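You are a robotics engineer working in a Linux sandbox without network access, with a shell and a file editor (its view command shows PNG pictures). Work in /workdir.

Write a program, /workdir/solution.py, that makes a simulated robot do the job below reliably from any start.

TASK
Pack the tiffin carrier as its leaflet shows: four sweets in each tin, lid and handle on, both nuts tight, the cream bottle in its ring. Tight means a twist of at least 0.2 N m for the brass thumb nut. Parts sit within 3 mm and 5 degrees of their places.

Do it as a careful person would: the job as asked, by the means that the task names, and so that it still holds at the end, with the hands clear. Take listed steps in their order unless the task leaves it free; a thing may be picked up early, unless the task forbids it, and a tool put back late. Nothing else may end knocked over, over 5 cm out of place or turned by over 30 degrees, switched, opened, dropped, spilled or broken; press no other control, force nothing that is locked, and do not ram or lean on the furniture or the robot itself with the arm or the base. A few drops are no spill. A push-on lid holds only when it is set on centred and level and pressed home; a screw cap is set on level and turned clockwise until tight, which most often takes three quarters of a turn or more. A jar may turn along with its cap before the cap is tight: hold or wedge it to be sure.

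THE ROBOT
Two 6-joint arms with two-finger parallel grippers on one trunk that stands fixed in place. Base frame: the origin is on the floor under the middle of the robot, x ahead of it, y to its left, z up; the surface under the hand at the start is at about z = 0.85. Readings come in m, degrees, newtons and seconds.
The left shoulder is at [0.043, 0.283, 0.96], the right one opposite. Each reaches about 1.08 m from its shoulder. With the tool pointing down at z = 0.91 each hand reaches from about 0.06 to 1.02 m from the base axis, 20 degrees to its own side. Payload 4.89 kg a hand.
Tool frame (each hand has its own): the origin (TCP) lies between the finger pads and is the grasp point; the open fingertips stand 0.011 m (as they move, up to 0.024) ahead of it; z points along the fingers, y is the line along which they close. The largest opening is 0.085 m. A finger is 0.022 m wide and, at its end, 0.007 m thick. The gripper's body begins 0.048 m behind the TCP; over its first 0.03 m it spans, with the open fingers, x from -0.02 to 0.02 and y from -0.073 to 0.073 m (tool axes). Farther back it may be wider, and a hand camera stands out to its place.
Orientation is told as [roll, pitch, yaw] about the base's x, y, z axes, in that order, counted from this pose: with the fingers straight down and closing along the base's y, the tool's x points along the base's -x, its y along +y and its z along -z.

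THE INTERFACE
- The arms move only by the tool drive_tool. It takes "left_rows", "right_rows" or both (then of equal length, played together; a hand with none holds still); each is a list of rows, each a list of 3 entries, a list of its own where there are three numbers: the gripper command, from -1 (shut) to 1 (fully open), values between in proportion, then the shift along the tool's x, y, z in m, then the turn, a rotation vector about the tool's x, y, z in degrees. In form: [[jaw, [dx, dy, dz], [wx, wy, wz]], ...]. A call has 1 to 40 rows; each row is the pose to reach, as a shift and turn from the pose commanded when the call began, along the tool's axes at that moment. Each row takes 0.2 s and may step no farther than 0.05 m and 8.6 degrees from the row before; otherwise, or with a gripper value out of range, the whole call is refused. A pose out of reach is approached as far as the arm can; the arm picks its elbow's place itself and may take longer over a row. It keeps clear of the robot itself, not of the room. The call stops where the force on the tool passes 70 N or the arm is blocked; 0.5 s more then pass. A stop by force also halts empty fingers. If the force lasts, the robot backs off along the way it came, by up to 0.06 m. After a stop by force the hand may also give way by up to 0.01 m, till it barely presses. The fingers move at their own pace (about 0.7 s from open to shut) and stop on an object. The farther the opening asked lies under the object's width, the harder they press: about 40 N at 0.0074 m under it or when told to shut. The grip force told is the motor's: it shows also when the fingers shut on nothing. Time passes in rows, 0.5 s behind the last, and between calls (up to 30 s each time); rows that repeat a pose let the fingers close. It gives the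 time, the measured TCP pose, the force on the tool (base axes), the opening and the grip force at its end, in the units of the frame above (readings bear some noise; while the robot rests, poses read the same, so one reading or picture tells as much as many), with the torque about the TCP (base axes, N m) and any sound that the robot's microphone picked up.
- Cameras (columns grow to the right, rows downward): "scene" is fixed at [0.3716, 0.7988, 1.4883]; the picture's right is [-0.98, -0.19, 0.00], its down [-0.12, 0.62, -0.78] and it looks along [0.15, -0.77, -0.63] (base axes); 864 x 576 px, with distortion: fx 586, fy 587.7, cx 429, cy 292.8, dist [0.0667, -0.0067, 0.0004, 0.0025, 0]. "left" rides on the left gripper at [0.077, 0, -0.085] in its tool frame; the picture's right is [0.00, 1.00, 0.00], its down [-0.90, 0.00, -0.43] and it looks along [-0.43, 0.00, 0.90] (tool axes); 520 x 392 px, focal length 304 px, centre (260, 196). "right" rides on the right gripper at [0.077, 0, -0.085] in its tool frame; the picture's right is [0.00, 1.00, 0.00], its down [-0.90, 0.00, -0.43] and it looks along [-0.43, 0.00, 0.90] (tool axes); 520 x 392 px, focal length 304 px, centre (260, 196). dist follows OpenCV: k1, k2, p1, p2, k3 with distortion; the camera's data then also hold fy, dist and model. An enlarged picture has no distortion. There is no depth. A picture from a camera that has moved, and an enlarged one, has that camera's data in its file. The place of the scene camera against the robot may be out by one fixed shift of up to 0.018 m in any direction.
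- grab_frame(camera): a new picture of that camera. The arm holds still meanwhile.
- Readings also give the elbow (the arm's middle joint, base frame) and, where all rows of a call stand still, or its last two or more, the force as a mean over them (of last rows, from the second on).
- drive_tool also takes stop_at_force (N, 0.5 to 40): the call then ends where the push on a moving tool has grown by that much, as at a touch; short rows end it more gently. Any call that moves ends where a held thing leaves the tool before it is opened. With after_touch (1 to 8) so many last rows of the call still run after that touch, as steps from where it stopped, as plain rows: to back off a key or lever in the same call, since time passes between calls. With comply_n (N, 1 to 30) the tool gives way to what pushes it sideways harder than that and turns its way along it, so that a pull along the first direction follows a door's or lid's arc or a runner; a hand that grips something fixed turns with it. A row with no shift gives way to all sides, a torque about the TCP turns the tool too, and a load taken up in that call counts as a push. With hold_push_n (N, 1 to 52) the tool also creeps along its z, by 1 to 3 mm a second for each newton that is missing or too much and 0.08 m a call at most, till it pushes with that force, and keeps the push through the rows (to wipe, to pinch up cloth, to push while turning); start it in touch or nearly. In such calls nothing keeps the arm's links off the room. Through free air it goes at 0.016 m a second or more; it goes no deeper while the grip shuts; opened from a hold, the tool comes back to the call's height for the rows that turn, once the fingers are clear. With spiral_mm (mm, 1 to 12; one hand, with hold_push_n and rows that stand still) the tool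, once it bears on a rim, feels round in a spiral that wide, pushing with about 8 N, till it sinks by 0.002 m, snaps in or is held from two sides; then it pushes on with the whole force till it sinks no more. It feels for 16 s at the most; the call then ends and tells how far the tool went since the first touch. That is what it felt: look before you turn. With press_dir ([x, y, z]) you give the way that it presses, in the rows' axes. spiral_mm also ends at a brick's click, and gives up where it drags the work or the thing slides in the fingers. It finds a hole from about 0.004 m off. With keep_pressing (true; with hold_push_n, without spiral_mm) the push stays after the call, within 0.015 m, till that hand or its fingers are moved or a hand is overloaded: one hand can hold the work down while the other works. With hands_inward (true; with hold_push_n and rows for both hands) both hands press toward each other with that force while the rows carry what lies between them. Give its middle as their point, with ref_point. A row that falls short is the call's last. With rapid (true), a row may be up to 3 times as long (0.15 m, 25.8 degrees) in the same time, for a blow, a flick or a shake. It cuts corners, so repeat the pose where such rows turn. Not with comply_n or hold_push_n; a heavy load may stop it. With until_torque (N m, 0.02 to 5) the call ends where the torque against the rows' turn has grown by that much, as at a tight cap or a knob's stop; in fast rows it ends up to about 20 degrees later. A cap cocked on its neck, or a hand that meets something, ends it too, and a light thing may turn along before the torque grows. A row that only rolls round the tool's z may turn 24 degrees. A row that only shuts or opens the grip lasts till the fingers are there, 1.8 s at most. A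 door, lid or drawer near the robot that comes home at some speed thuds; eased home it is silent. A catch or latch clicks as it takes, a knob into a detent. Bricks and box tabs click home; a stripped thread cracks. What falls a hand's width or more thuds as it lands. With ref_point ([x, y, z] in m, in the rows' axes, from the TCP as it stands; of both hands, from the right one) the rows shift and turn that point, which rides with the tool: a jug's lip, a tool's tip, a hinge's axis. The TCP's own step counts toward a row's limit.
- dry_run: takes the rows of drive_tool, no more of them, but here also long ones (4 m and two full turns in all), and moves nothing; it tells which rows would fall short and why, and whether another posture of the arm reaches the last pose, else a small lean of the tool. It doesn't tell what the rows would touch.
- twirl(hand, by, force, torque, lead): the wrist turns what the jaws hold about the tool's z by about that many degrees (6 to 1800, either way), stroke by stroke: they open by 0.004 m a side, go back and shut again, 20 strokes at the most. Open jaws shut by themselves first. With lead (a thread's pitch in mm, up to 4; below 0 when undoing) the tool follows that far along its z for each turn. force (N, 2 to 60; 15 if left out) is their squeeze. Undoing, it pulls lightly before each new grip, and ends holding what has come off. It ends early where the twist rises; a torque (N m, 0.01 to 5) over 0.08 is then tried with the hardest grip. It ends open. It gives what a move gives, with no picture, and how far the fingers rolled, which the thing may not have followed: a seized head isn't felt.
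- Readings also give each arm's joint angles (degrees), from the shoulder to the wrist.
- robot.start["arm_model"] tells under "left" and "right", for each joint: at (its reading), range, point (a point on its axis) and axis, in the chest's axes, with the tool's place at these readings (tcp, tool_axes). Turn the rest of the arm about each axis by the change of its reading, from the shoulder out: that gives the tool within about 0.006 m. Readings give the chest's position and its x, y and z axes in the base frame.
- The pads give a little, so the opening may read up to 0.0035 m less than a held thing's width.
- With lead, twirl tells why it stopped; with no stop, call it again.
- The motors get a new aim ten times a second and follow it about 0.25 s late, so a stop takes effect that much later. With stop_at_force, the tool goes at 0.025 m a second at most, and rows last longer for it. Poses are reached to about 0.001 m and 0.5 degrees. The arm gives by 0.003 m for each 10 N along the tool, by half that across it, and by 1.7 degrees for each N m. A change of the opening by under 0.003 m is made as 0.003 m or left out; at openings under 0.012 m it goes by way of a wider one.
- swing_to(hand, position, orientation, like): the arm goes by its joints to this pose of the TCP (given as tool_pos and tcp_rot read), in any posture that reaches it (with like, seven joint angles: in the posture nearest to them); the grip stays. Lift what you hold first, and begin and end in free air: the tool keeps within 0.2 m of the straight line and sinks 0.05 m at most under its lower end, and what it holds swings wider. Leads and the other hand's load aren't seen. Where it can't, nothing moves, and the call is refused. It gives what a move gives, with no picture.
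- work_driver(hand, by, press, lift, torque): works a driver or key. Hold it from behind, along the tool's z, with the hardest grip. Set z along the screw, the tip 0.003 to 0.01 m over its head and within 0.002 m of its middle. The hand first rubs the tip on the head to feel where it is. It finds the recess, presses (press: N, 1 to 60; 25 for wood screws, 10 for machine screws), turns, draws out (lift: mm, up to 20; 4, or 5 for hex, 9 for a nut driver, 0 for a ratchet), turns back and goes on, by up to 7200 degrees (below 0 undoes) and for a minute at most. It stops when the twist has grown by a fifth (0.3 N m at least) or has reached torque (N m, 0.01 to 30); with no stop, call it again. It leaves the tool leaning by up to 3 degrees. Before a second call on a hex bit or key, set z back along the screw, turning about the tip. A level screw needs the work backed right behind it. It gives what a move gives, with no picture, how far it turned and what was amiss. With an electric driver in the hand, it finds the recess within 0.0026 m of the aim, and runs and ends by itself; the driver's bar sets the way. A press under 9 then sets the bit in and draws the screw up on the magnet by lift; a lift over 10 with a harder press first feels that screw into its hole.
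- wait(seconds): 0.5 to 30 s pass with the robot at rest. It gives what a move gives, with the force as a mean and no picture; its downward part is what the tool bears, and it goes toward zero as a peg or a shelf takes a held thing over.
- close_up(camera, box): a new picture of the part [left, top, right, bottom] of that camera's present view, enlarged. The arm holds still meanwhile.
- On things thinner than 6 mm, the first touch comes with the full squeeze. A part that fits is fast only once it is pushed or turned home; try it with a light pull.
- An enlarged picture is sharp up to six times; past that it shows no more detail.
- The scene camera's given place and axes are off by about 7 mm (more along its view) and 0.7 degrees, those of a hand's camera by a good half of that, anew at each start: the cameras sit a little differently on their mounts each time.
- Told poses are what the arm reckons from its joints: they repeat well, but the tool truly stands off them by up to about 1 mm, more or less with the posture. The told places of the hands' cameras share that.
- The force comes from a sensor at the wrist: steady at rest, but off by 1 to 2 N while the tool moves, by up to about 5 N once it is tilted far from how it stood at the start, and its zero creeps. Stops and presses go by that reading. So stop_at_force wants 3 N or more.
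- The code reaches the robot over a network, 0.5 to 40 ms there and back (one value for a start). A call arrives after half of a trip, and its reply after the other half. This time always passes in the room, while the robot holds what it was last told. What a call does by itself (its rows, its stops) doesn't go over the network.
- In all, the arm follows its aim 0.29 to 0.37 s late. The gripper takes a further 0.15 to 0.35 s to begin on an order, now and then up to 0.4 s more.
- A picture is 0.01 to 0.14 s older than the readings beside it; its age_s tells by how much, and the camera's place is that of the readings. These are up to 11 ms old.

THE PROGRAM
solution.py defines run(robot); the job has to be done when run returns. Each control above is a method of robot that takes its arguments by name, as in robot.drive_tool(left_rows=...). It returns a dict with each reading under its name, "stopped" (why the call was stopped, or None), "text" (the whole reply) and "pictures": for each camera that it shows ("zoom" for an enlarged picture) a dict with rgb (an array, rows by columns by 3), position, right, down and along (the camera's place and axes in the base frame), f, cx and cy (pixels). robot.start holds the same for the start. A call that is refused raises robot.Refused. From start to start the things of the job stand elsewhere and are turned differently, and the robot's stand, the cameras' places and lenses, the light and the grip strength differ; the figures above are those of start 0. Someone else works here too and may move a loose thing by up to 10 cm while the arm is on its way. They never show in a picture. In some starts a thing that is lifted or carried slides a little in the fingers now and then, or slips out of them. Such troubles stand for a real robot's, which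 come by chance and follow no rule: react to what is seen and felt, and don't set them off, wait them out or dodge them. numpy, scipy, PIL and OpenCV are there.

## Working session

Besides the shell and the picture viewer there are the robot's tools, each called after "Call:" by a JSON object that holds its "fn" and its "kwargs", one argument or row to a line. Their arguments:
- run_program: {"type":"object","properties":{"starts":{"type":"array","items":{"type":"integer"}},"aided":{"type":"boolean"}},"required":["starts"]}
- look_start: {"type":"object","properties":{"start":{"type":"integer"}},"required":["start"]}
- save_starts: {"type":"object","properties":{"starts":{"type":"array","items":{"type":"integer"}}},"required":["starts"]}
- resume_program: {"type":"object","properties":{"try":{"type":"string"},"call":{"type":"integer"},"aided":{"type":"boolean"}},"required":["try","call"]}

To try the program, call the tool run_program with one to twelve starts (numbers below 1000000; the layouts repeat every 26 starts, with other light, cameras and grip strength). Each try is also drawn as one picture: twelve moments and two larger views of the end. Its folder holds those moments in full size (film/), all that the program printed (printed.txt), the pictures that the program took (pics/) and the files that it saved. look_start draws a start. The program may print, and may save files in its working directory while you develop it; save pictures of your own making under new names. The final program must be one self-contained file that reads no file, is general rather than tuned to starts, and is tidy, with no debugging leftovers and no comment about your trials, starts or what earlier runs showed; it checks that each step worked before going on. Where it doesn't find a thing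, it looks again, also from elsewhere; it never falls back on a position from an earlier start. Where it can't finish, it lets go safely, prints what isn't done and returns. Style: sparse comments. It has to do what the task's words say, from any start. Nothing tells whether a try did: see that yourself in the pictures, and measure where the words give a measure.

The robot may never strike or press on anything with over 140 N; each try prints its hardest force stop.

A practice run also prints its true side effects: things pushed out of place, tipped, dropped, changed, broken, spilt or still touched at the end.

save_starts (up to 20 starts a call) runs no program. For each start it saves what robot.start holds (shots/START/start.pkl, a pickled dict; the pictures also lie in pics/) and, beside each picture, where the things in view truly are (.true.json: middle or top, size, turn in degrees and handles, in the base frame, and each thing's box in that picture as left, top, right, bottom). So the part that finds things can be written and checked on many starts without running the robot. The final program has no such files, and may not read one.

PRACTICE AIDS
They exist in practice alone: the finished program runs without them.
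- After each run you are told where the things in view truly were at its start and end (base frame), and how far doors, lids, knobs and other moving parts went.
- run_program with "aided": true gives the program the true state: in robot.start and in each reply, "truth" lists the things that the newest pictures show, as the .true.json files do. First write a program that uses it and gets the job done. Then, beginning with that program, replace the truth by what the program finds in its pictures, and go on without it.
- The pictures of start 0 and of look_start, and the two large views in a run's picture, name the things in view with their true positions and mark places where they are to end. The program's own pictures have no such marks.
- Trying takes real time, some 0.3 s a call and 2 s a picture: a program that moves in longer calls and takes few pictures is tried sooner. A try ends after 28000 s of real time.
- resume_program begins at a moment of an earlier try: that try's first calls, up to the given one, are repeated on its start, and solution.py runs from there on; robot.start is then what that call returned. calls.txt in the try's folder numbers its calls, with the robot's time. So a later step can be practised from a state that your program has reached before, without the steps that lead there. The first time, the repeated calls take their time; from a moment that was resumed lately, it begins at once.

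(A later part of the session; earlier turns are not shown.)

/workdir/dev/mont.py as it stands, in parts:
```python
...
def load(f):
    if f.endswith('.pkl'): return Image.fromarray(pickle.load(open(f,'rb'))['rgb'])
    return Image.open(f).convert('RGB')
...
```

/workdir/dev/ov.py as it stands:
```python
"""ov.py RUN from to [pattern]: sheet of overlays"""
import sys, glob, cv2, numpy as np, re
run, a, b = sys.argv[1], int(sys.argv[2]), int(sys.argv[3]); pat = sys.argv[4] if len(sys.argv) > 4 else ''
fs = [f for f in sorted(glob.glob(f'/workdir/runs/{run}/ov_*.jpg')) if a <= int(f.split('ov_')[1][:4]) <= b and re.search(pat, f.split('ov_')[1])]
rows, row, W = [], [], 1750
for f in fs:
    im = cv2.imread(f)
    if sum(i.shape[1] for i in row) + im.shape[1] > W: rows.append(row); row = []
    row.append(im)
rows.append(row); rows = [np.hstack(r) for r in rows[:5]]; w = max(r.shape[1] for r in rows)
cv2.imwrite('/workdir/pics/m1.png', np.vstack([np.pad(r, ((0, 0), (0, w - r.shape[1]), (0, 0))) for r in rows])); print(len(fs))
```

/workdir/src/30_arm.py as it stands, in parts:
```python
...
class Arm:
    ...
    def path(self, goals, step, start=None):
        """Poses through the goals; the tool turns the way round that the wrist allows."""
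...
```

```bash
cd /workdir; for s in 28 29 33 48; do echo "#$s"; python3 dev/lg.py 023_start$s | cut -c1-260; done
```

```text
#28
d
   132 survey yell:1.00/0 pink:1.00/0 gree:1.00/0 lid:1.00/0 hand:1.00/0 flow:0.54/0 coco:0.59/0 coco:0.54/0 flow:0.51/0 flow:0.60/23 thum:0.54/0 thum:0.54/0 coco:0.62/19 flow:0.41/0 gold:0.47/0 gold:0.48/0 gold:0.43/0 coco:0.53/0 gold:0.16/81 gold:0.26/88 
132/64s green : i0.78 l(591,225 t0) g4.0/37.2 T116.5
167/137s yellow: i0.94 r(570,55 t0) g4.0/37.7 T6.5
200/185s pink t: i0.96 r(389,-404 t0) g4.0/37.8 T6.8
244/229s lid: i0.74 l(386,244 t0) T4.5
321/279s handle: i0.89 r(384,-245 t0) g15.6/37.2 T4.
362/324s thumb : ithu.59 r(344,-133 t0) g26.8/40.3 .44 .43 .38 .39 T6.7
   428 NOTE nut bottom at 168.8 F [-0.4 0.1 0.7]
   430 twirl stopped: None | right_tool_pos: [0.5637, -0.0447, 1.055] ; right_tcp_rot: [0.2, 1.0, 36.2] ; right_force: [-0.5, 0.4, -0.3] ; right_mean force: [-0.67, 0.57, -0.48] ; right_ft_torque: [-0.07, -0.07, -0.01] ; right_grip_width: 0.0389 ; right_fin
   430 NOTE after twirl z 167.1 yaw 36 w 38.9 ['stopped', 'time', 'chest position', 'chest axes', 'fingers rolled', 'strokes', 'truth']
   432 twirl stopped: None | right_tool_pos: [0.5661, -0.0441, 1.0524] ; right_tcp_rot: [-1.4, -0.2, -124.4] ; right_force: [-1.2, 0.6, -0.3] ; right_mean force: [-0.98, 0.6, -0.35] ; right_ft_torque: [-0.08, -0.15, -0.01] ; right_grip_width: 0.0389 ; right
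   432 NOTE after twirl z 164.5 yaw -124 w 38.9 ['stopped', 'time', 'chest position', 'chest axes', 'fingers rolled', 'strokes', 'truth']
   434 twirl stopped: the twist at the wrist rose to the torque asked for | right_tool_pos: [0.566, -0.0436, 1.0512] ; right_tcp_rot: [0.5, 1.6, -9.8] ; right_force: [-0.7, 0.4, 0.1] ; right_mean force: [-0.55, 0.4, 0.01] ; right_ft_torque: [-0.07, -0.1, -0
   434 NOTE after twirl z 163.3 yaw -10 w 38.9 ['stopped', 'time', 'chest position', 'chest axes', 'fingers rolled', 'strokes', 'truth']
   443 NOTE nut seen (77.2 -2.5 170.5 t1.0 y179.1) 0.5650365225808929 carrier (567.4 -120.4 858.0 t0.0 y91.9)
443/544s thumb :
   491 TROUBLE in seek the carrier is not where it was
   584 survey flow:0.57/0 coco:0.61/0 flow:0.52/0 thum:0.64/0 flow:0.62/22 coco:0.40/0 coco:0.55/0 coco:0.63/20 flow:0.34/0 gold:0.45/0 gold:0.48/0 gold:0.30/0 gold:0.17/83 gold:0.16/87 crea:0.66/0 gold:0.13/86 crea:0.21/90 gold:0.29/86 gold:0.16/90
584/573s thumb :dd
   637 TROUBLE in seek the carrier is not where it was
   637 exit
   637 END
#29
   131 survey yell:1.00/0 pink:1.00/0 gree:1.00/0 lid:1.00/0 hand:1.00/1 coco:0.55/0 coco:0.57/0 coco:0.55/0 flow:0.54/0 flow:0.58/0 flow:0.46/0 gold:0.44/0 thum:0.60/0 thum:0.56/0 coco:0.57/24 gold:0.42/0 gold:0.52/0 gold:0.44/0 crea:0.59/0 flow:0.39/83 go
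131/66s green : i0.87 l(796,352 t0) g4.0/32.9 T5.
168/143s yellow: i0.94 l(721,155 t0)
   276 survey yell:1.00/0 pink:1.00/0 lid:1.00/1 hand:1.00/0 coco:0.57/0 coco:0.60/0 coco:0.53/0 flow:0.59/0 flow:0.56/0 gold:0.51/0 flow:0.49/0 thum:0.55/0 thum:0.54/0 coco:0.63/25 gold:0.47/0 gold:0.49/0 gold:0.43/0 flow:0.33/84 gold:0.20/79 crea:0.64/0 g
276/178s yellow: i0.95 l(669,175 t0) g4.0/32.4 T5.4
313/255s pink t: i0.92 r(514,-405 t0) g4.0/32.4 T6.8
356/307s lid: i0.75 l(559,295 t1) T3.9
393/352s handle: i0.98 r(535,-130 t0) g15.5/32.9 T2.8
431/398s thumb : ithu.63 l(576,98 t0) g26.6/21.5 .53 .55 .49 .49 T6.4
   461 NOTE nut bottom at 168.4 F [-0.8 0.3 0.5]
   463 twirl stopped: None | left_tool_pos: [0.7163, 0.0555, 1.0552] ; left_tcp_rot: [-0.5, 0.2, -39.2] ; left_force: [-0.4, 0.6, -1.2] ; left_mean force: [-0.35, 0.61, -1.23] ; left_ft_torque: [-0.09, -0.05, 0.0] ; left_grip_width: 0.0407 ; left_finger_for
   463 NOTE after twirl z 167.1 yaw -39 w 40.7 ['stopped', 'time', 'chest position', 'chest axes', 'fingers rolled', 'strokes', 'truth']
   465 twirl stopped: None | left_tool_pos: [0.7168, 0.0545, 1.0521] ; left_tcp_rot: [-0.5, 0.1, -168.9] ; left_force: [-0.4, 0.3, -0.4] ; left_mean force: [-0.51, 0.22, -0.39] ; left_ft_torque: [-0.04, -0.05, -0.02] ; left_grip_width: 0.0407 ; left_finger_
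   465 NOTE after twirl z 164.0 yaw -169 w 40.7 ['stopped', 'time', 'chest position', 'chest axes', 'fingers rolled', 'strokes', 'truth']
   467 twirl stopped: the twist at the wrist rose to the torque asked for | left_tool_pos: [0.7171, 0.0552, 1.0502] ; left_tcp_rot: [0.5, 0.2, -49.1] ; left_force: [-0.4, 0.2, -0.4] ; left_mean force: [-0.34, 0.51, -0.34] ; left_ft_torque: [0.0, -0.03, 0.0]
   467 NOTE after twirl z 162.1 yaw -49 w 38.9 ['stopped', 'time', 'chest position', 'chest axes', 'fingers rolled', 'strokes', 'truth']
   478 NOTE nut seen (73.6 -0.9 170.2 t0.2 y-99.1) 0.5213586068583389 carrier (718.0 -18.7 858.0 t0.0 y90.1)
478/632s thumb :
   487 TROUBLE in seek the carrier is not where it was
   487 exit
   487 END
#33
d
   128 survey yell:1.00/0 pink:1.00/0 gree:1.00/0 lid:1.00/0 hand:1.00/0 coco:0.54/0 coco:0.55/0 coco:0.55/0 flow:0.55/0 flow:0.57/0 flow:0.58/0 coco:0.50/0 flow:0.42/0 thum:0.54/0 thum:0.52/0 gold:0.42/0 gold:0.46/0 gold:0.42/25 gold:0.42/0 gold:0.16/78 go
128/62s green : i0.92 l(665,340 t0) g4.0/20.0 T113.6
160/132s yellow: i0.95 l(620,155 t0)
   266 survey yell:1.00/0 pink:1.00/0 lid:1.00/0 hand:1.00/0 coco:0.57/0 coco:0.56/0 coco:0.61/0 flow:0.53/0 flow:0.57/0 coco:0.55/0 flow:0.53/0 thum:0.57/0 flow:0.50/0 gold:0.43/26 thum:0.57/0 gold:0.35/0 gold:0.44/0 gold:0.46/0 gold:0.22/77 gold:0.14/87 c
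266/165s yellow: i0.93 l(620,237 t0) g4.0/19.8 T6.6
299/240s pink t: i0.90 r(424,-384 t0) g4.0/19.8 T6.
343/288s lid: i0.58 l(439,362 t0)
   373 exit
   373 END
#48
   130 survey yell:1.00/0 pink:1.00/0 gree:1.00/0 lid:1.00/0 hand:1.00/0 coco:0.63/0 coco:0.59/0 coco:0.58/0 flow:0.60/0 flow:0.65/0 flow:0.53/0 coco:0.57/0 thum:0.56/0 gold:0.43/0 flow:0.38/0 gold:0.49/0 gold:0.46/0 gold:0.44/0 gold:0.16/82 thum:0.50/48 go
130/69s green : i0.91 l(655,399 t0) g4.0/38.7 T6.4
162/147s yellow: i0.94 l(621,204 t0) g4.0/39.3 T79.3
195/187s pink t: i0.81 r(417,-302 t0) T10.2
   323 survey pink:1.00/0 lid:1.00/0 hand:1.00/2 coco:0.58/0 coco:0.59/0 coco:0.56/0 flow:0.62/0 flow:0.59/0 flow:0.53/0 coco:0.52/0 thum:0.54/0 flow:0.42/0 gold:0.49/0 gold:0.48/0 gold:0.46/0 gold:0.53/0 thum:0.46/32 gold:0.22/79 gold:0.16/90 coco:0.14/91 
323/236s pink t: i0.81 r(417,-302 t0) T10.3
   356 exit
   356 END
```

```bash
cd /workdir; python3 dev/lg.py 023_start28 132 167 -v 'touch|regard|fit measure' | cut -c1-130; python3 dev/lg.py 023_start33 128 160 -v 'touch|regard' | cut -c1-130;  python3 dev/lg.py 023_start48 162 230 -v 'touch|regard|seek|fit (pick|insp)' | cut -c1-130; python3 dev/lg.py 023_start33 343 373 -v 'touch|regard|seek|grip|fit (pick|insp)|stopped' | cut -c1-130; grep -a twirl runs/023_start28/log.txt | head -5 | tail -1 | cut -c1-900; python3 dev/ov.py 023_start28 321 500 'measure|inspect|nut|put'
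```

```text
139 fit measure (564.7 -120.2 858.6 t0.1 y90.1) moved [-0.2 -0.1 0.6] 0.2 share 0.84
139 fit measure (564.4 -120.2 858.0 t0.0 y90.4) moved [-0.3 0.1 0. ] 0.2 share 0.90
149 touch left False left [-0.2 -0.2 -0.5] F [ 0.2 0.6 -0.1] T [-0.09 0.04 0.01]
152 regard_load green tin (1.1 -60.2 51.6 t179.8 y20.3) w 4.0 sq 37.0
154 regard_load green tin (1.4 -60.0 51.4 t179.5 y20.3) w 4.0 sq 37.8
155 fit measure (564.9 -120.1 858.0 t0.0 y90.3) moved [0.5 0.1 0. ] 0.1 share 0.98
155 fit measure (564.9 -120.1 858.0 t0.0 y90.3) moved [0. 0. 0.] 0.0 share 0.00
157 touch left False left [ 0.8 0.3 -0.2] F [-0.2 0.7 -1.4] T [-0.05 -0.05 -0.01]
158 touch left True left [ 0.3 0. 116.5] F [ 0.3 0.3 -1.8] T [ 0.05 -0.01 0. ]
167 fit measure (564.9 -120.3 864.6 t0.2 y90.9) moved [-0.1 -0.2 0.6] 0.6 share 0.92
167 fit measure (565.4 -120.5 858.0 t0.0 y91.0) moved [ 0.5 -0.2 -0. ] 0.2 share 0.88
143 touch left False left [0.3 0.1 0.4] F [ 0.1 -0.2 0.1] T [0.01 0.01 0.01]
146 regard_load green tin (-0.1 -60.7 52.1 t179.4 y0.2) w 4.0 sq 20.7
148 regard_load green tin (-0.5 -60.4 51.9 t179.3 y0.1) w 4.0 sq 19.8
151 touch left False left [-0.2 -0.2 0.4] F [ 0.9 0. -1.6] T [0. 0.06 0. ]
152 touch left True left [ -0.3 -0.2 113.6] F [0.3 0.2 0.5] T [-0.03 0.03 0.01]
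174 fit inspect (620.7 203.8 857.9 t0.3 y-0.0) moved [ 0.1 -0.2 0.1] 0.2 share 0.94
174 seek left yellow tin (620.7 203.8 857.9 t0.3 y-0.0) hold [621. 265. 909.] yaw -0 lean [ 0. -0. 0.]
176 fit pick (621.0 203.5 858.1 t0.3 y0.0) moved [ 0.2 -0.3 0.2] 0.1 share 0.93
178 touch left False left [0.1 0.1 0.5] F [0. 0. 0.1] T [ 0.01 -0.02 0.01]
181 regard_load yellow tin (0.2 -61.2 51.5 t179.6 y179.9) w 4.0 sq 38.7
183 regard_load yellow tin (-0.4 -60.2 51.5 t179.6 y179.8) w 4.0 sq 39.0
186 touch left False left [ 0.5 -0.4 -0.3] F [-0.3 0.1 -1.3] T [ 0.02 -0.09 0.02]
187 touch left True left [ 0.5 -0.3 79.3] F [ 0.2 0.2 -2.2] T [-0.02 -0.07 0. ]
213 fit inspect (416.6 -302.4 858.3 t0.1 y25.1) moved [-0.3 -0.2 -0.2] 0.1 share 0.81
229 seek right pink tin (416.6 -302.4 858.3 t0.1 y25.1) hold [ 443. -358. 909.] yaw 25 lean [-0. 0. 0.]
358 fit inspect (439.4 362.2 858.2 t0.3 y-1.5) moved [ 0.3 0. -0.6] 0.4 share 0.58
366 seek left lid (439.4 362.2 858.2 t0.3 y-1.5) hold [439. 362. 890.] yaw -91 lean [-0. -0. 0.]
368 fit pick (439.0 361.7 858.4 t0.4 y-1.4) moved [-0.4 -0.5 0.2] 0.2 share 0.71
369 touch left False left [ 0.1 0.1 -0. ] F [0.7 0.4 0.3] T [-0.07 0.09 0. ]
370 grip left asked 40.0 width 48.4 squeeze 22.9
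372 regard_load lid (-0.4 -0.8 32.3 t179.7 y90.3) w 48.4 sq 22.3
373 drive_tool stopped: stopped in row 6 (left hand): the held thing left the tool; the commanded pose is now the measured one | 
[434 536] twirl stopped: the twist at the wrist rose to the torque asked for | right_tool_pos: [0.566, -0.0436, 1.0512] ; right_tcp_rot: [0.5, 1.6, -9.8] ; right_force: [-0.7, 0.4, 0.1] ; right_mean force: [-0.55, 0.4, 0.01] ; right_ft_torque: [-0.07, -0.1, -0.03] ; right_grip_width: 0.0389 ; right_finger_force: 0.0 ; fingers rolled: 566.0 ; strokes: 6 ; stopped: the twist at the wrist rose to the torque asked for
21
```

View /workdir/pics/m1.png

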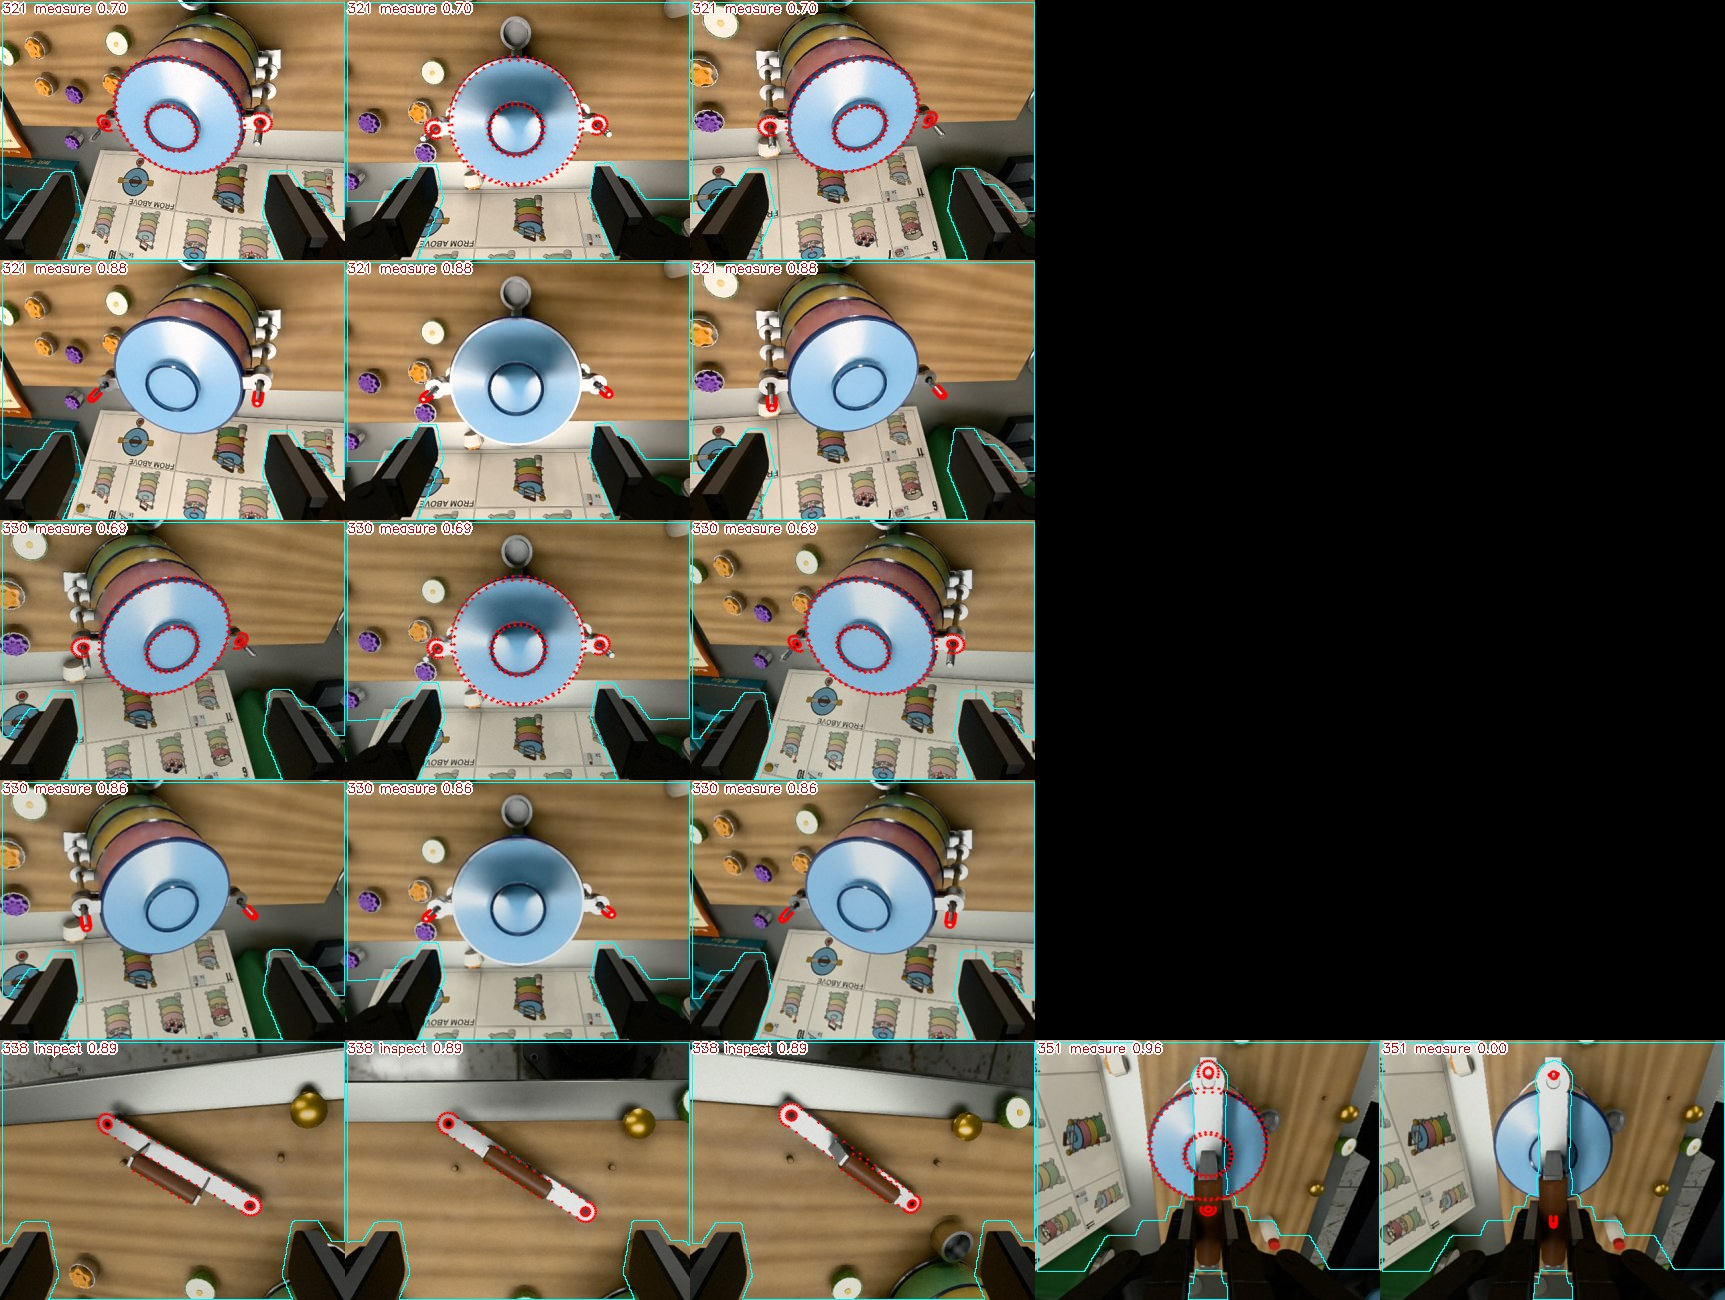

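```bash
cd /workdir; python3 - <<'E'
import cv2,glob,numpy as np
def pick(run,pats):
    out=[]
    for p in pats:
        fs=sorted(glob.glob(f'runs/{run}/ov_{p}*.jpg')); out+=[cv2.imread(f) for f in fs[:1]]
    return out
import os
print([os.path.basename(f) for f in sorted(glob.glob('runs/023_start28/ov_04*.jpg'))]);print([os.path.basename(f) for f in sorted(glob.glob('runs/023_start48/ov_02*.jpg'))]);print([os.path.basename(f) for f in sorted(glob.glob('runs/023_start33/ov_03[5-9]*.jpg'))])
E
cat > dev/ov2.py <<'E'
"""ov2.py RUN:prefix ... : sheet of chosen overlays (first match each; prefix* for all)"""
import sys, glob, cv2, numpy as np
fs=[]
for a in sys.argv[1:]:
    if ':' in a: run,a=a.split(':')
    m=sorted(glob.glob(f'/workdir/runs/{run}/ov_{a}*.jpg')); fs+=m if a.endswith('*') else m[:1]
rows, row, W = [], [], 1750
for f in fs:
    im = cv2.imread(f)
    if sum(i.shape[1] for i in row) + im.shape[1] > W: rows.append(row); row = []
    row.append(im)
rows.append(row); rows = [np.hstack(r) for r in rows[:5]]; w = max(r.shape[1] for r in rows)
cv2.imwrite('/workdir/pics/m1.png', np.vstack([np.pad(r, ((0, 0), (0, w - r.shape[1]), (0, 0))) for r in rows]))
E
python3 dev/ov2.py 023_start28:0362 0425 0435 0443 0429 0491 023_start33:0358 0368 0372 023_start48:0213 023
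```

```text
['ov_0414_0078_pick.jpg', 'ov_0418_0079_load_seen.jpg', 'ov_0420_0080_load_seen.jpg', 'ov_0422_0081_load_seen.jpg', 'ov_0423_0082_measure.jpg', 'ov_0423_0083_measure.jpg', 'ov_0425_0084_load_seen.jpg', 'ov_0426_0085_put_nut.jpg', 'ov_0431_0086_nut.jpg', 'ov_0433_0087_nut.jpg', 'ov_0435_0088_nut.jpg', 'ov_0443_0089_measure.jpg', 'ov_0443_0090_measure.jpg', 'ov_0443_0091_NUTTEST.jpg', 'ov_0491_0092_measure.jpg']
['ov_0205_0033_measure.jpg', 'ov_0205_0034_measure.jpg', 'ov_0213_0035_inspect.jpg', 'ov_0231_0036_pick.jpg']
['ov_0350_0051_measure.jpg', 'ov_0350_0052_measure.jpg', 'ov_0358_0053_inspect.jpg', 'ov_0368_0054_pick.jpg', 'ov_0372_0055_load_seen.jpg', 'ov_0372_0056_load_seen.jpg', 'ov_0372_0057_load_seen.jpg']
```

View /workdir/pics/m1.png

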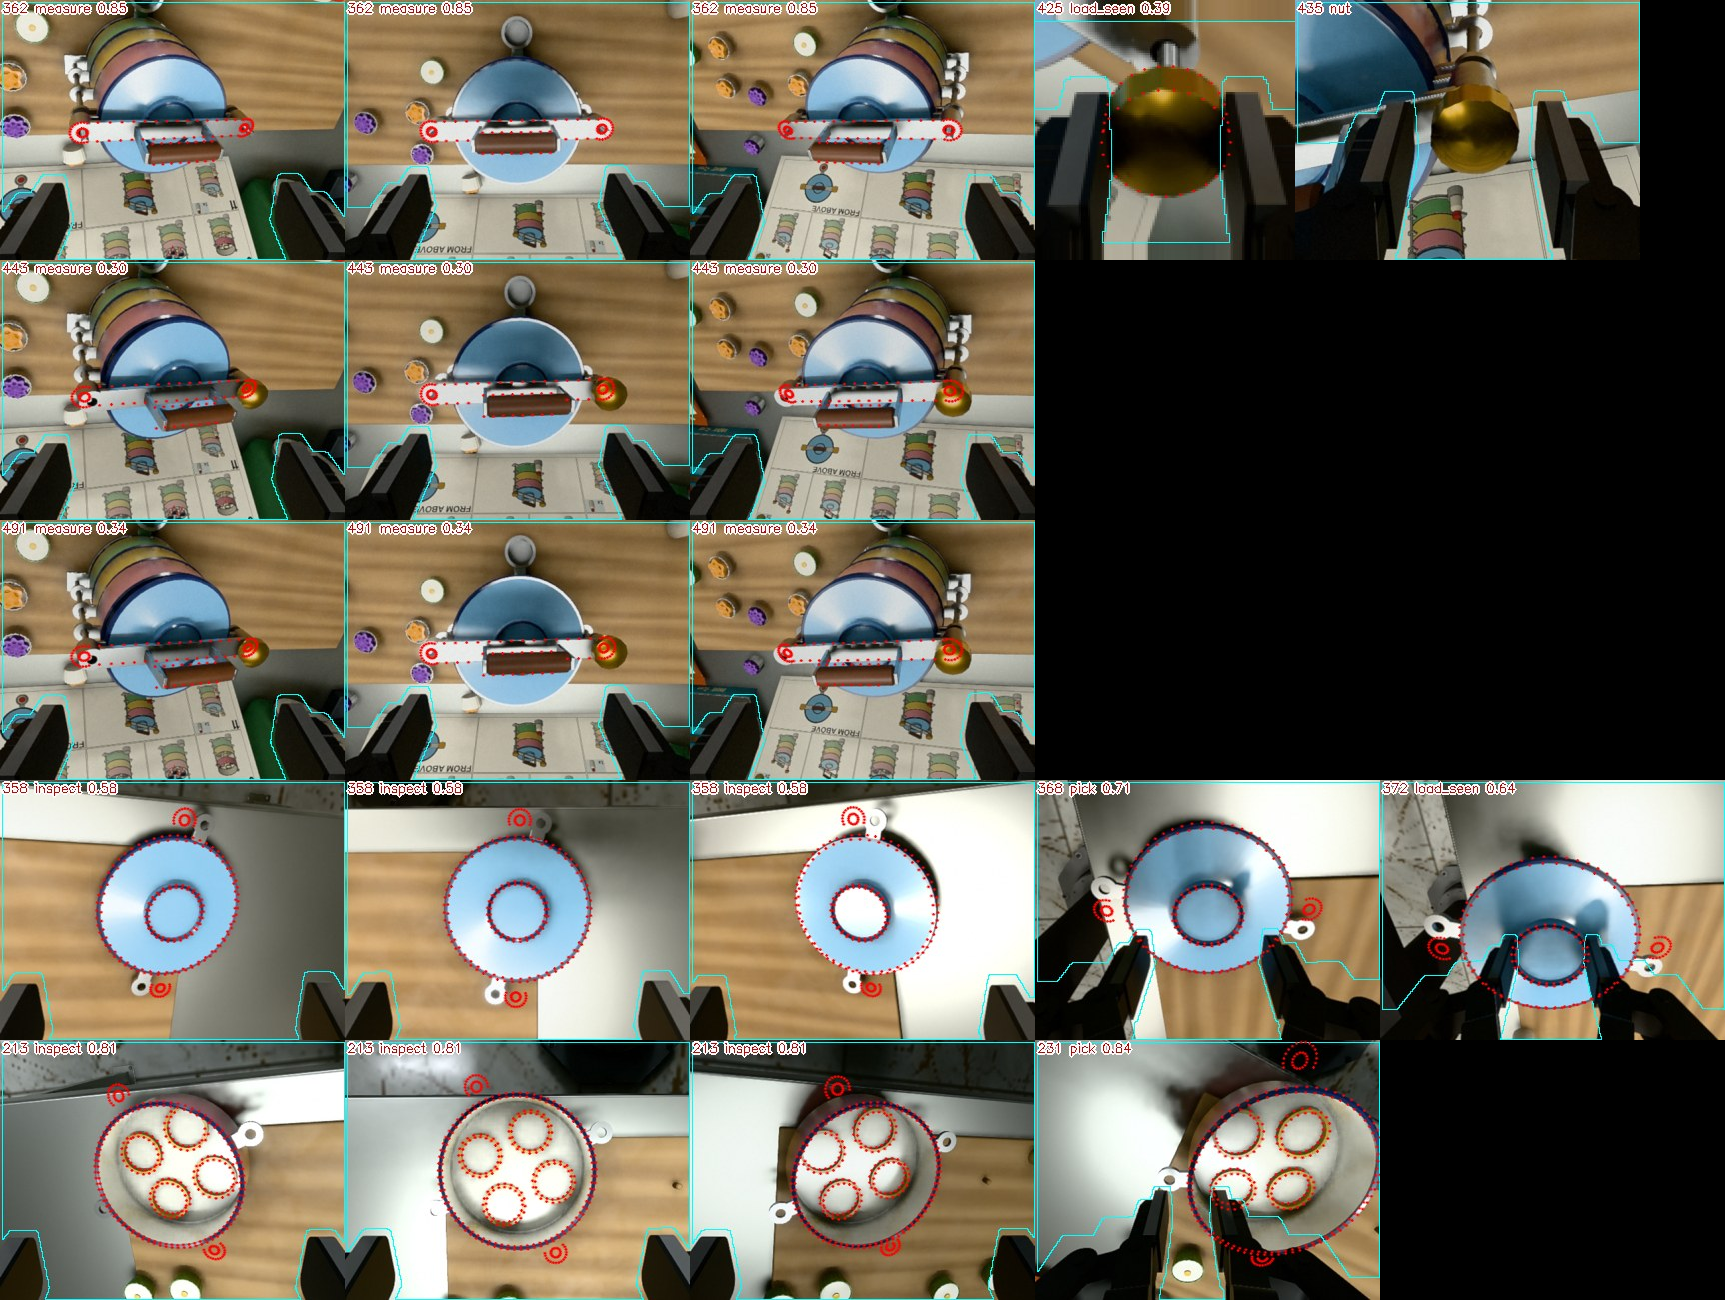

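```bash
cd /workdir; python3 dev/lg.py 023_start28 240 445 -v 'touch.*True|fit (measure|insp|put)|regard_load (lid|hand)' | cut -c1-120 | awk 'NR<40'; python3 - <<'E'
import json,glob
for s in (0,2,3,7):
  for f in glob.glob(f'/workdir/shots/{s}/pics/*.true.json'):
    T=json.load(open(f)); T=T if isinstance(T,list) else T['things']
    for t in T:
        if any(w in t['name'] for w in('lid','handle','nut','bottle','frame')) and 'coco' not in t['name']: print(s,{k:v for k,v in t.items() if k!='box'})
E
ls runs/023_start28/pics | tail -3; ls runs/023_start28/pics/*true* | wc -l
```

```text
244 fit measure (567.5 -119.7 952.1 t0.2 y90.9) moved [ 1. -0.3 0.1] 0.2 share 0.93
244 fit measure (566.7 -119.8 858.0 t0.0 y91.1) moved [-0.9 -0.1 0. ] 0.1 share 0.89
253 fit measure (566.9 -120.6 952.2 t0.1 y91.0) moved [-0.6 -0.9 0.1] 0.2 share 0.87
253 fit measure (565.8 -120.5 858.0 t0.0 y91.1) moved [-0.3 0.2 0. ] 0.0 share 0.89
262 fit inspect (386.4 243.9 857.9 t0.2 y132.0) moved [-0.1 0.2 0.6] 0.2 share 0.74
305 regard_load lid (0.2 -1.0 32.2 t179.7 y-89.7) w 49.9 sq 36.1
307 regard_load lid (-0.5 0.2 32.2 t179.7 y-89.5) w 49.9 sq 36.0
308 fit measure (567.0 -120.8 952.2 t0.1 y91.0) moved [ 0.1 -0.2 0. ] 0.0 share 0.92
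308 fit measure (565.8 -120.7 858.0 t0.0 y91.1) moved [0. 0. 0.] 0.0 share 0.00
311 touch left True left [-0.1 -0.5 4.5] F [0.2 0.4 0.5] T [-0.09 -0.01 0.03]
321 fit measure (566.0 -121.0 994.7 t0.5 y91.1) moved [ 0.2 -0.3 -1.3] 0.5 share 0.70
321 fit measure (565.8 -120.6 858.0 t0.0 y91.1) moved [-0.2 0.3 -0. ] 0.0 share 0.88
330 fit measure (566.7 -120.1 994.8 t0.2 y91.1) moved [0.7 0.9 0.1] 0.3 share 0.69
330 fit measure (566.5 -119.8 858.0 t0.0 y91.1) moved [-0. -0.1 0. ] 0.0 share 0.86
338 fit inspect (383.9 -244.7 858.5 t0.2 y56.9) moved [ 0.3 0.5 -0.5] 0.6 share 0.89
348 regard_load handle (1.1 0.2 65.7 t176.2 y-179.9) w 15.6 sq 37.2
350 regard_load handle (1.1 0.4 65.7 t176.2 y-179.9) w 15.6 sq 37.3
351 fit measure (566.3 -120.3 994.7 t0.2 y91.1) moved [-0.4 -0.2 -0. ] 0.0 share 0.96
351 fit measure (566.1 -120.0 858.0 t0.0 y91.1) moved [0. 0. 0.] 0.0 share 0.00
354 touch right True left [-0.1 1. 4. ] F [-1.2 2.7 -1.5] T [ 0.14 0. -0.07]
362 fit measure (566.4 -121.2 1004.2 t0.2 y90.8) moved [ 0.4 -1.1 -1.3] 0.3 share 0.85
362 fit measure (566.2 -120.3 858.0 t0.0 y90.9) moved [-0.3 0.9 0. ] 0.1 share 0.88
380 fit measure (566.5 -121.1 1004.3 t0.2 y90.9) moved [0. 0. 0.1] 0.1 share 0.83
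380 fit measure (566.1 -120.1 858.0 t0.0 y91.0) moved [-0.1 0.1 0. ] 0.1 share 0.88
423 fit measure (566.4 -120.8 1004.5 t0.2 y90.9) moved [-0. 0.3 0.2] 0.0 share 0.94
423 fit measure (566.1 -120.0 858.0 t0.0 y91.0) moved [ 0. -0.1 0. ] 0.0 share 0.91
426 fit put_nut (566.1 -120.1 858.0 t0.0 y91.0) moved [ 0. -0.1 0. ] 0.0 share 1.00
428 touch right True left [-0. 0.1 6.7] F [-0.4 0.1 0.7] T [0.01 0. 0. ]
443 fit measure (568.0 -120.9 1005.3 t0.2 y91.9) moved [1.6 0. 0.9] 1.0 share 0.30
443 fit measure (567.4 -120.4 858.0 t0.0 y91.9) moved [-0.2 -0.4 0. ] 0.1 share 0.41
0 {'name': 'tiffin frame', 'centre': [0.641, -0.02, 0.945], 'size': [0.174, 0.176, 0.175], 'yaw': -90.0, 'tilt': 0, 'foot_top_z': [0.858, 1.033]}
0 {'name': 'tiffin frame', 'centre': [0.641, -0.02, 0.945], 'size': [0.174, 0.176, 0.175], 'yaw': -90.0, 'tilt': 0, 'foot_top_z': [0.858, 1.033]}
0 {'name': 'tiffin frame', 'centre': [0.641, -0.02, 0.945], 'size': [0.174, 0.176, 0.175], 'yaw': -90.0, 'tilt': 0, 'foot_top_z': [0.858, 1.033]}
2 {'name': 'tiffin frame', 'centre': [0.541, -0.12, 0.945], 'size': [0.174, 0.176, 0.175], 'yaw': -90.0, 'tilt': 0, 'foot_top_z': [0.858, 1.033]}
2 {'name': 'tiffin frame', 'centre': [0.541, -0.12, 0.945], 'size': [0.174, 0.176, 0.175], 'yaw': -90.0, 'tilt': 0, 'foot_top_z': [0.858, 1.033]}
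2 {'name': 'tiffin frame', 'centre': [0.541, -0.12, 0.945], 'size': [0.174, 0.176, 0.175], 'yaw': -90.0, 'tilt': 0, 'foot_top_z': [0.858, 1.033]}
3 {'name': 'tiffin frame', 'centre': [0.691, -0.02, 0.945], 'size': [0.174, 0.176, 0.175], 'yaw': -90.0, 'tilt': 0, 'foot_top_z': [0.858, 1.033]}
3 {'name': 'tiffin frame', 'centre': [0.691, -0.02, 0.945], 'size': [0.174, 0.176, 0.175], 'yaw': -90.0, 'tilt': 0, 'foot_top_z': [0.858, 1.033]}
3 {'name': 'tiffin frame', 'centre': [0.691, -0.02, 0.945], 'size': [0.174, 0.176, 0.175], 'yaw': -90.0, 'tilt': 0, 'foot_top_z': [0.858, 1.033]}
7 {'name': 'tiffin frame', 'centre': [0.591, -0.02, 0.945], 'size': [0.174, 0.176, 0.175], 'yaw': -90.0, 'tilt': 0, 'foot_top_z': [0.858, 1.033]}
7 {'name': 'tiffin frame', 'centre': [0.591, -0.02, 0.945], 'size': [0.174, 0.176, 0.175], 'yaw': -90.0, 'tilt': 0, 'foot_top_z': [0.858, 1.033]}
7 {'name': 'tiffin frame', 'centre': [0.591, -0.02, 0.945], 'size': [0.174, 0.176, 0.175], 'yaw': -90.0, 'tilt': 0, 'foot_top_z': [0.858, 1.033]}
673_zoom.png
675_zoom.json
675_zoom.png
0ls: cannot access 'runs/023_start28/pics/*true*': No such file or directory
```

```bash
cd /workdir; grep -a "twirl stopped" runs/023_start2[89]/log.txt | grep -ao "fingers rolled.*" ; grep -a "twirl stopped" runs/023_start2[89]/log.txt | grep -ao "^runs[^ ]* [0-9]*"; ls runs/023_start33/film; python3 -c "
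from PIL import Image
im=Image.open('runs/023_start33/film.png'); im.crop((0,600,1280,1000)).save('pics/m1.png')"
```

```text
fingers rolled: 720.0 ; strokes: 6
fingers rolled: 1060.0 ; strokes: 7
fingers rolled: 566.0 ; strokes: 6 ; stopped: the twist at the wrist rose to the torque asked for
fingers rolled: 720.0 ; strokes: 6
fingers rolled: 1030.0 ; strokes: 7
fingers rolled: 627.0 ; strokes: 7 ; stopped: the twist at the wrist rose to the torque asked for
runs/023_start28/log.txt:[430 410
runs/023_start28/log.txt:[432 477
runs/023_start28/log.txt:[434 536
runs/023_start29/log.txt:[463 484
runs/023_start29/log.txt:[465 550
runs/023_start29/log.txt:[467 623
00_0s.png
01_22s.png
02_34s.png
03_51s.png
04_101s.png
05_114s.png
06_137s.png
07_152s.png
08_209s.png
09_250s.png
10_280s.png
11_316s.png
```

View /workdir/pics/m1.png

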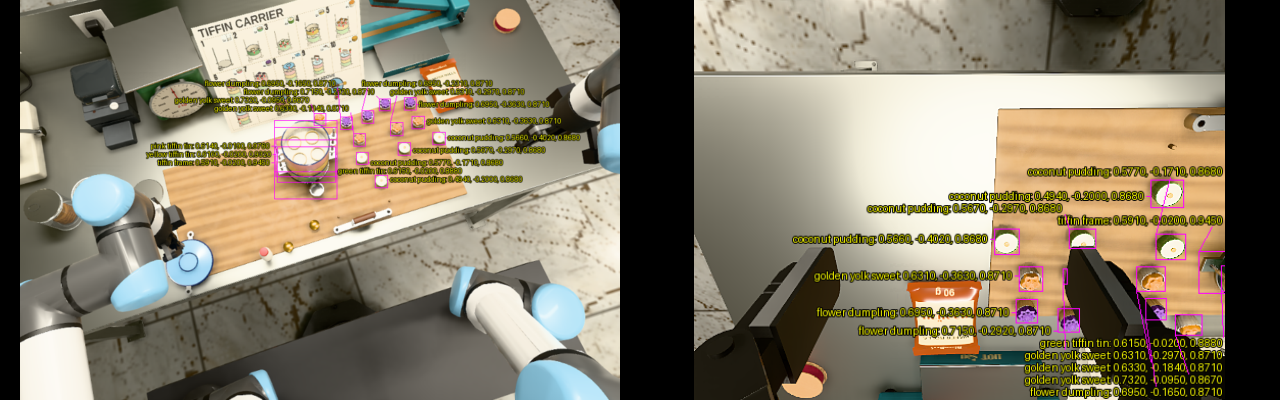

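```bash
cd /workdir; python3 - <<'E'
import pickle
s=pickle.load(open('shots/0/start.pkl','rb'))
print(s['arm_model']['left']['range'])
E
cat dev/data.py | head -20; grep -a -B1 -A3 "=== STEP thumb" runs/023_start28/log.txt | cut -c1-150 | head -12; python3 dev/lg.py 023_start28 244 300 -v dry | cut -c1-150 | sed -n '1p;5p;20p'; python3 dev/lg.py 023_start48 195 230 -v dry | cut -c1-150 | sed -n '1p;5p;20p'
```

```text
[[-170.0, 170.0], [-95.0, 112.0], [0.0, 0.0], [2.0, 164.0], [-66.0, 273.0], [-170.0, 170.0], [-175.0, 175.0]]
import pickle,glob,json,numpy as np,cv2
def loadpic(f):
    j=json.load(open(f[:-4]+'.json')); p={k:(np.array(v) if isinstance(v,list) else v) for k,v in j.items()}
    p['rgb']=np.ascontiguousarray(cv2.imread(f)[...,::-1]); return p
def survey(s,run='009'):
    d=f'/workdir/runs/{run}_start{s}'
    idx,kn=pickle.load(open(d+'/idx.pkl','rb'))
    fs=sorted(glob.glob(d+'/pics/*.png'))[3:]
    return [(n[0],n[1],f) for n,f in zip(idx,fs)],kn
[362 324]  fit measure (566.2 -120.3 858.0 t0.0 y90.9) moved [-0.3  0.9  0. ] 0.1 share 0.88
[362 324] === STEP thumb nut
[380 330]  fit measure (566.5 -121.1 1004.3 t0.2 y90.9) moved [0.  0.  0.1] 0.1 share 0.83
[380 330]  fit measure (566.1 -120.1 858.0 t0.0 y91.0) moved [-0.1  0.1  0. ] 0.1 share 0.88
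[388 335]  identify inspect thumb nut (343.6 -132.9 867.8 t0.0 y0.0) score 0.59 
--
[443 544] NOTE nut seen (77.2 -2.5 170.5 t1.0 y179.1) 0.5650365225808929 carrier (567.4 -120.4 858.0 t0.0 y91.9)
[443 544] === STEP thumb nut
[491 551]  fit measure (568.0 -120.9 1006.8 t0.2 y92.1) moved [-0.1 -0.   1.5] 0.1 share 0.34
[491 551] TROUBLE in seek the carrier is not where it was
[584 573]  fit find (567.0 -118.6 1007.6 t0.6 y91.4) moved [ 1.  -0.6  2.2] 0.8 share 0.64
--
```

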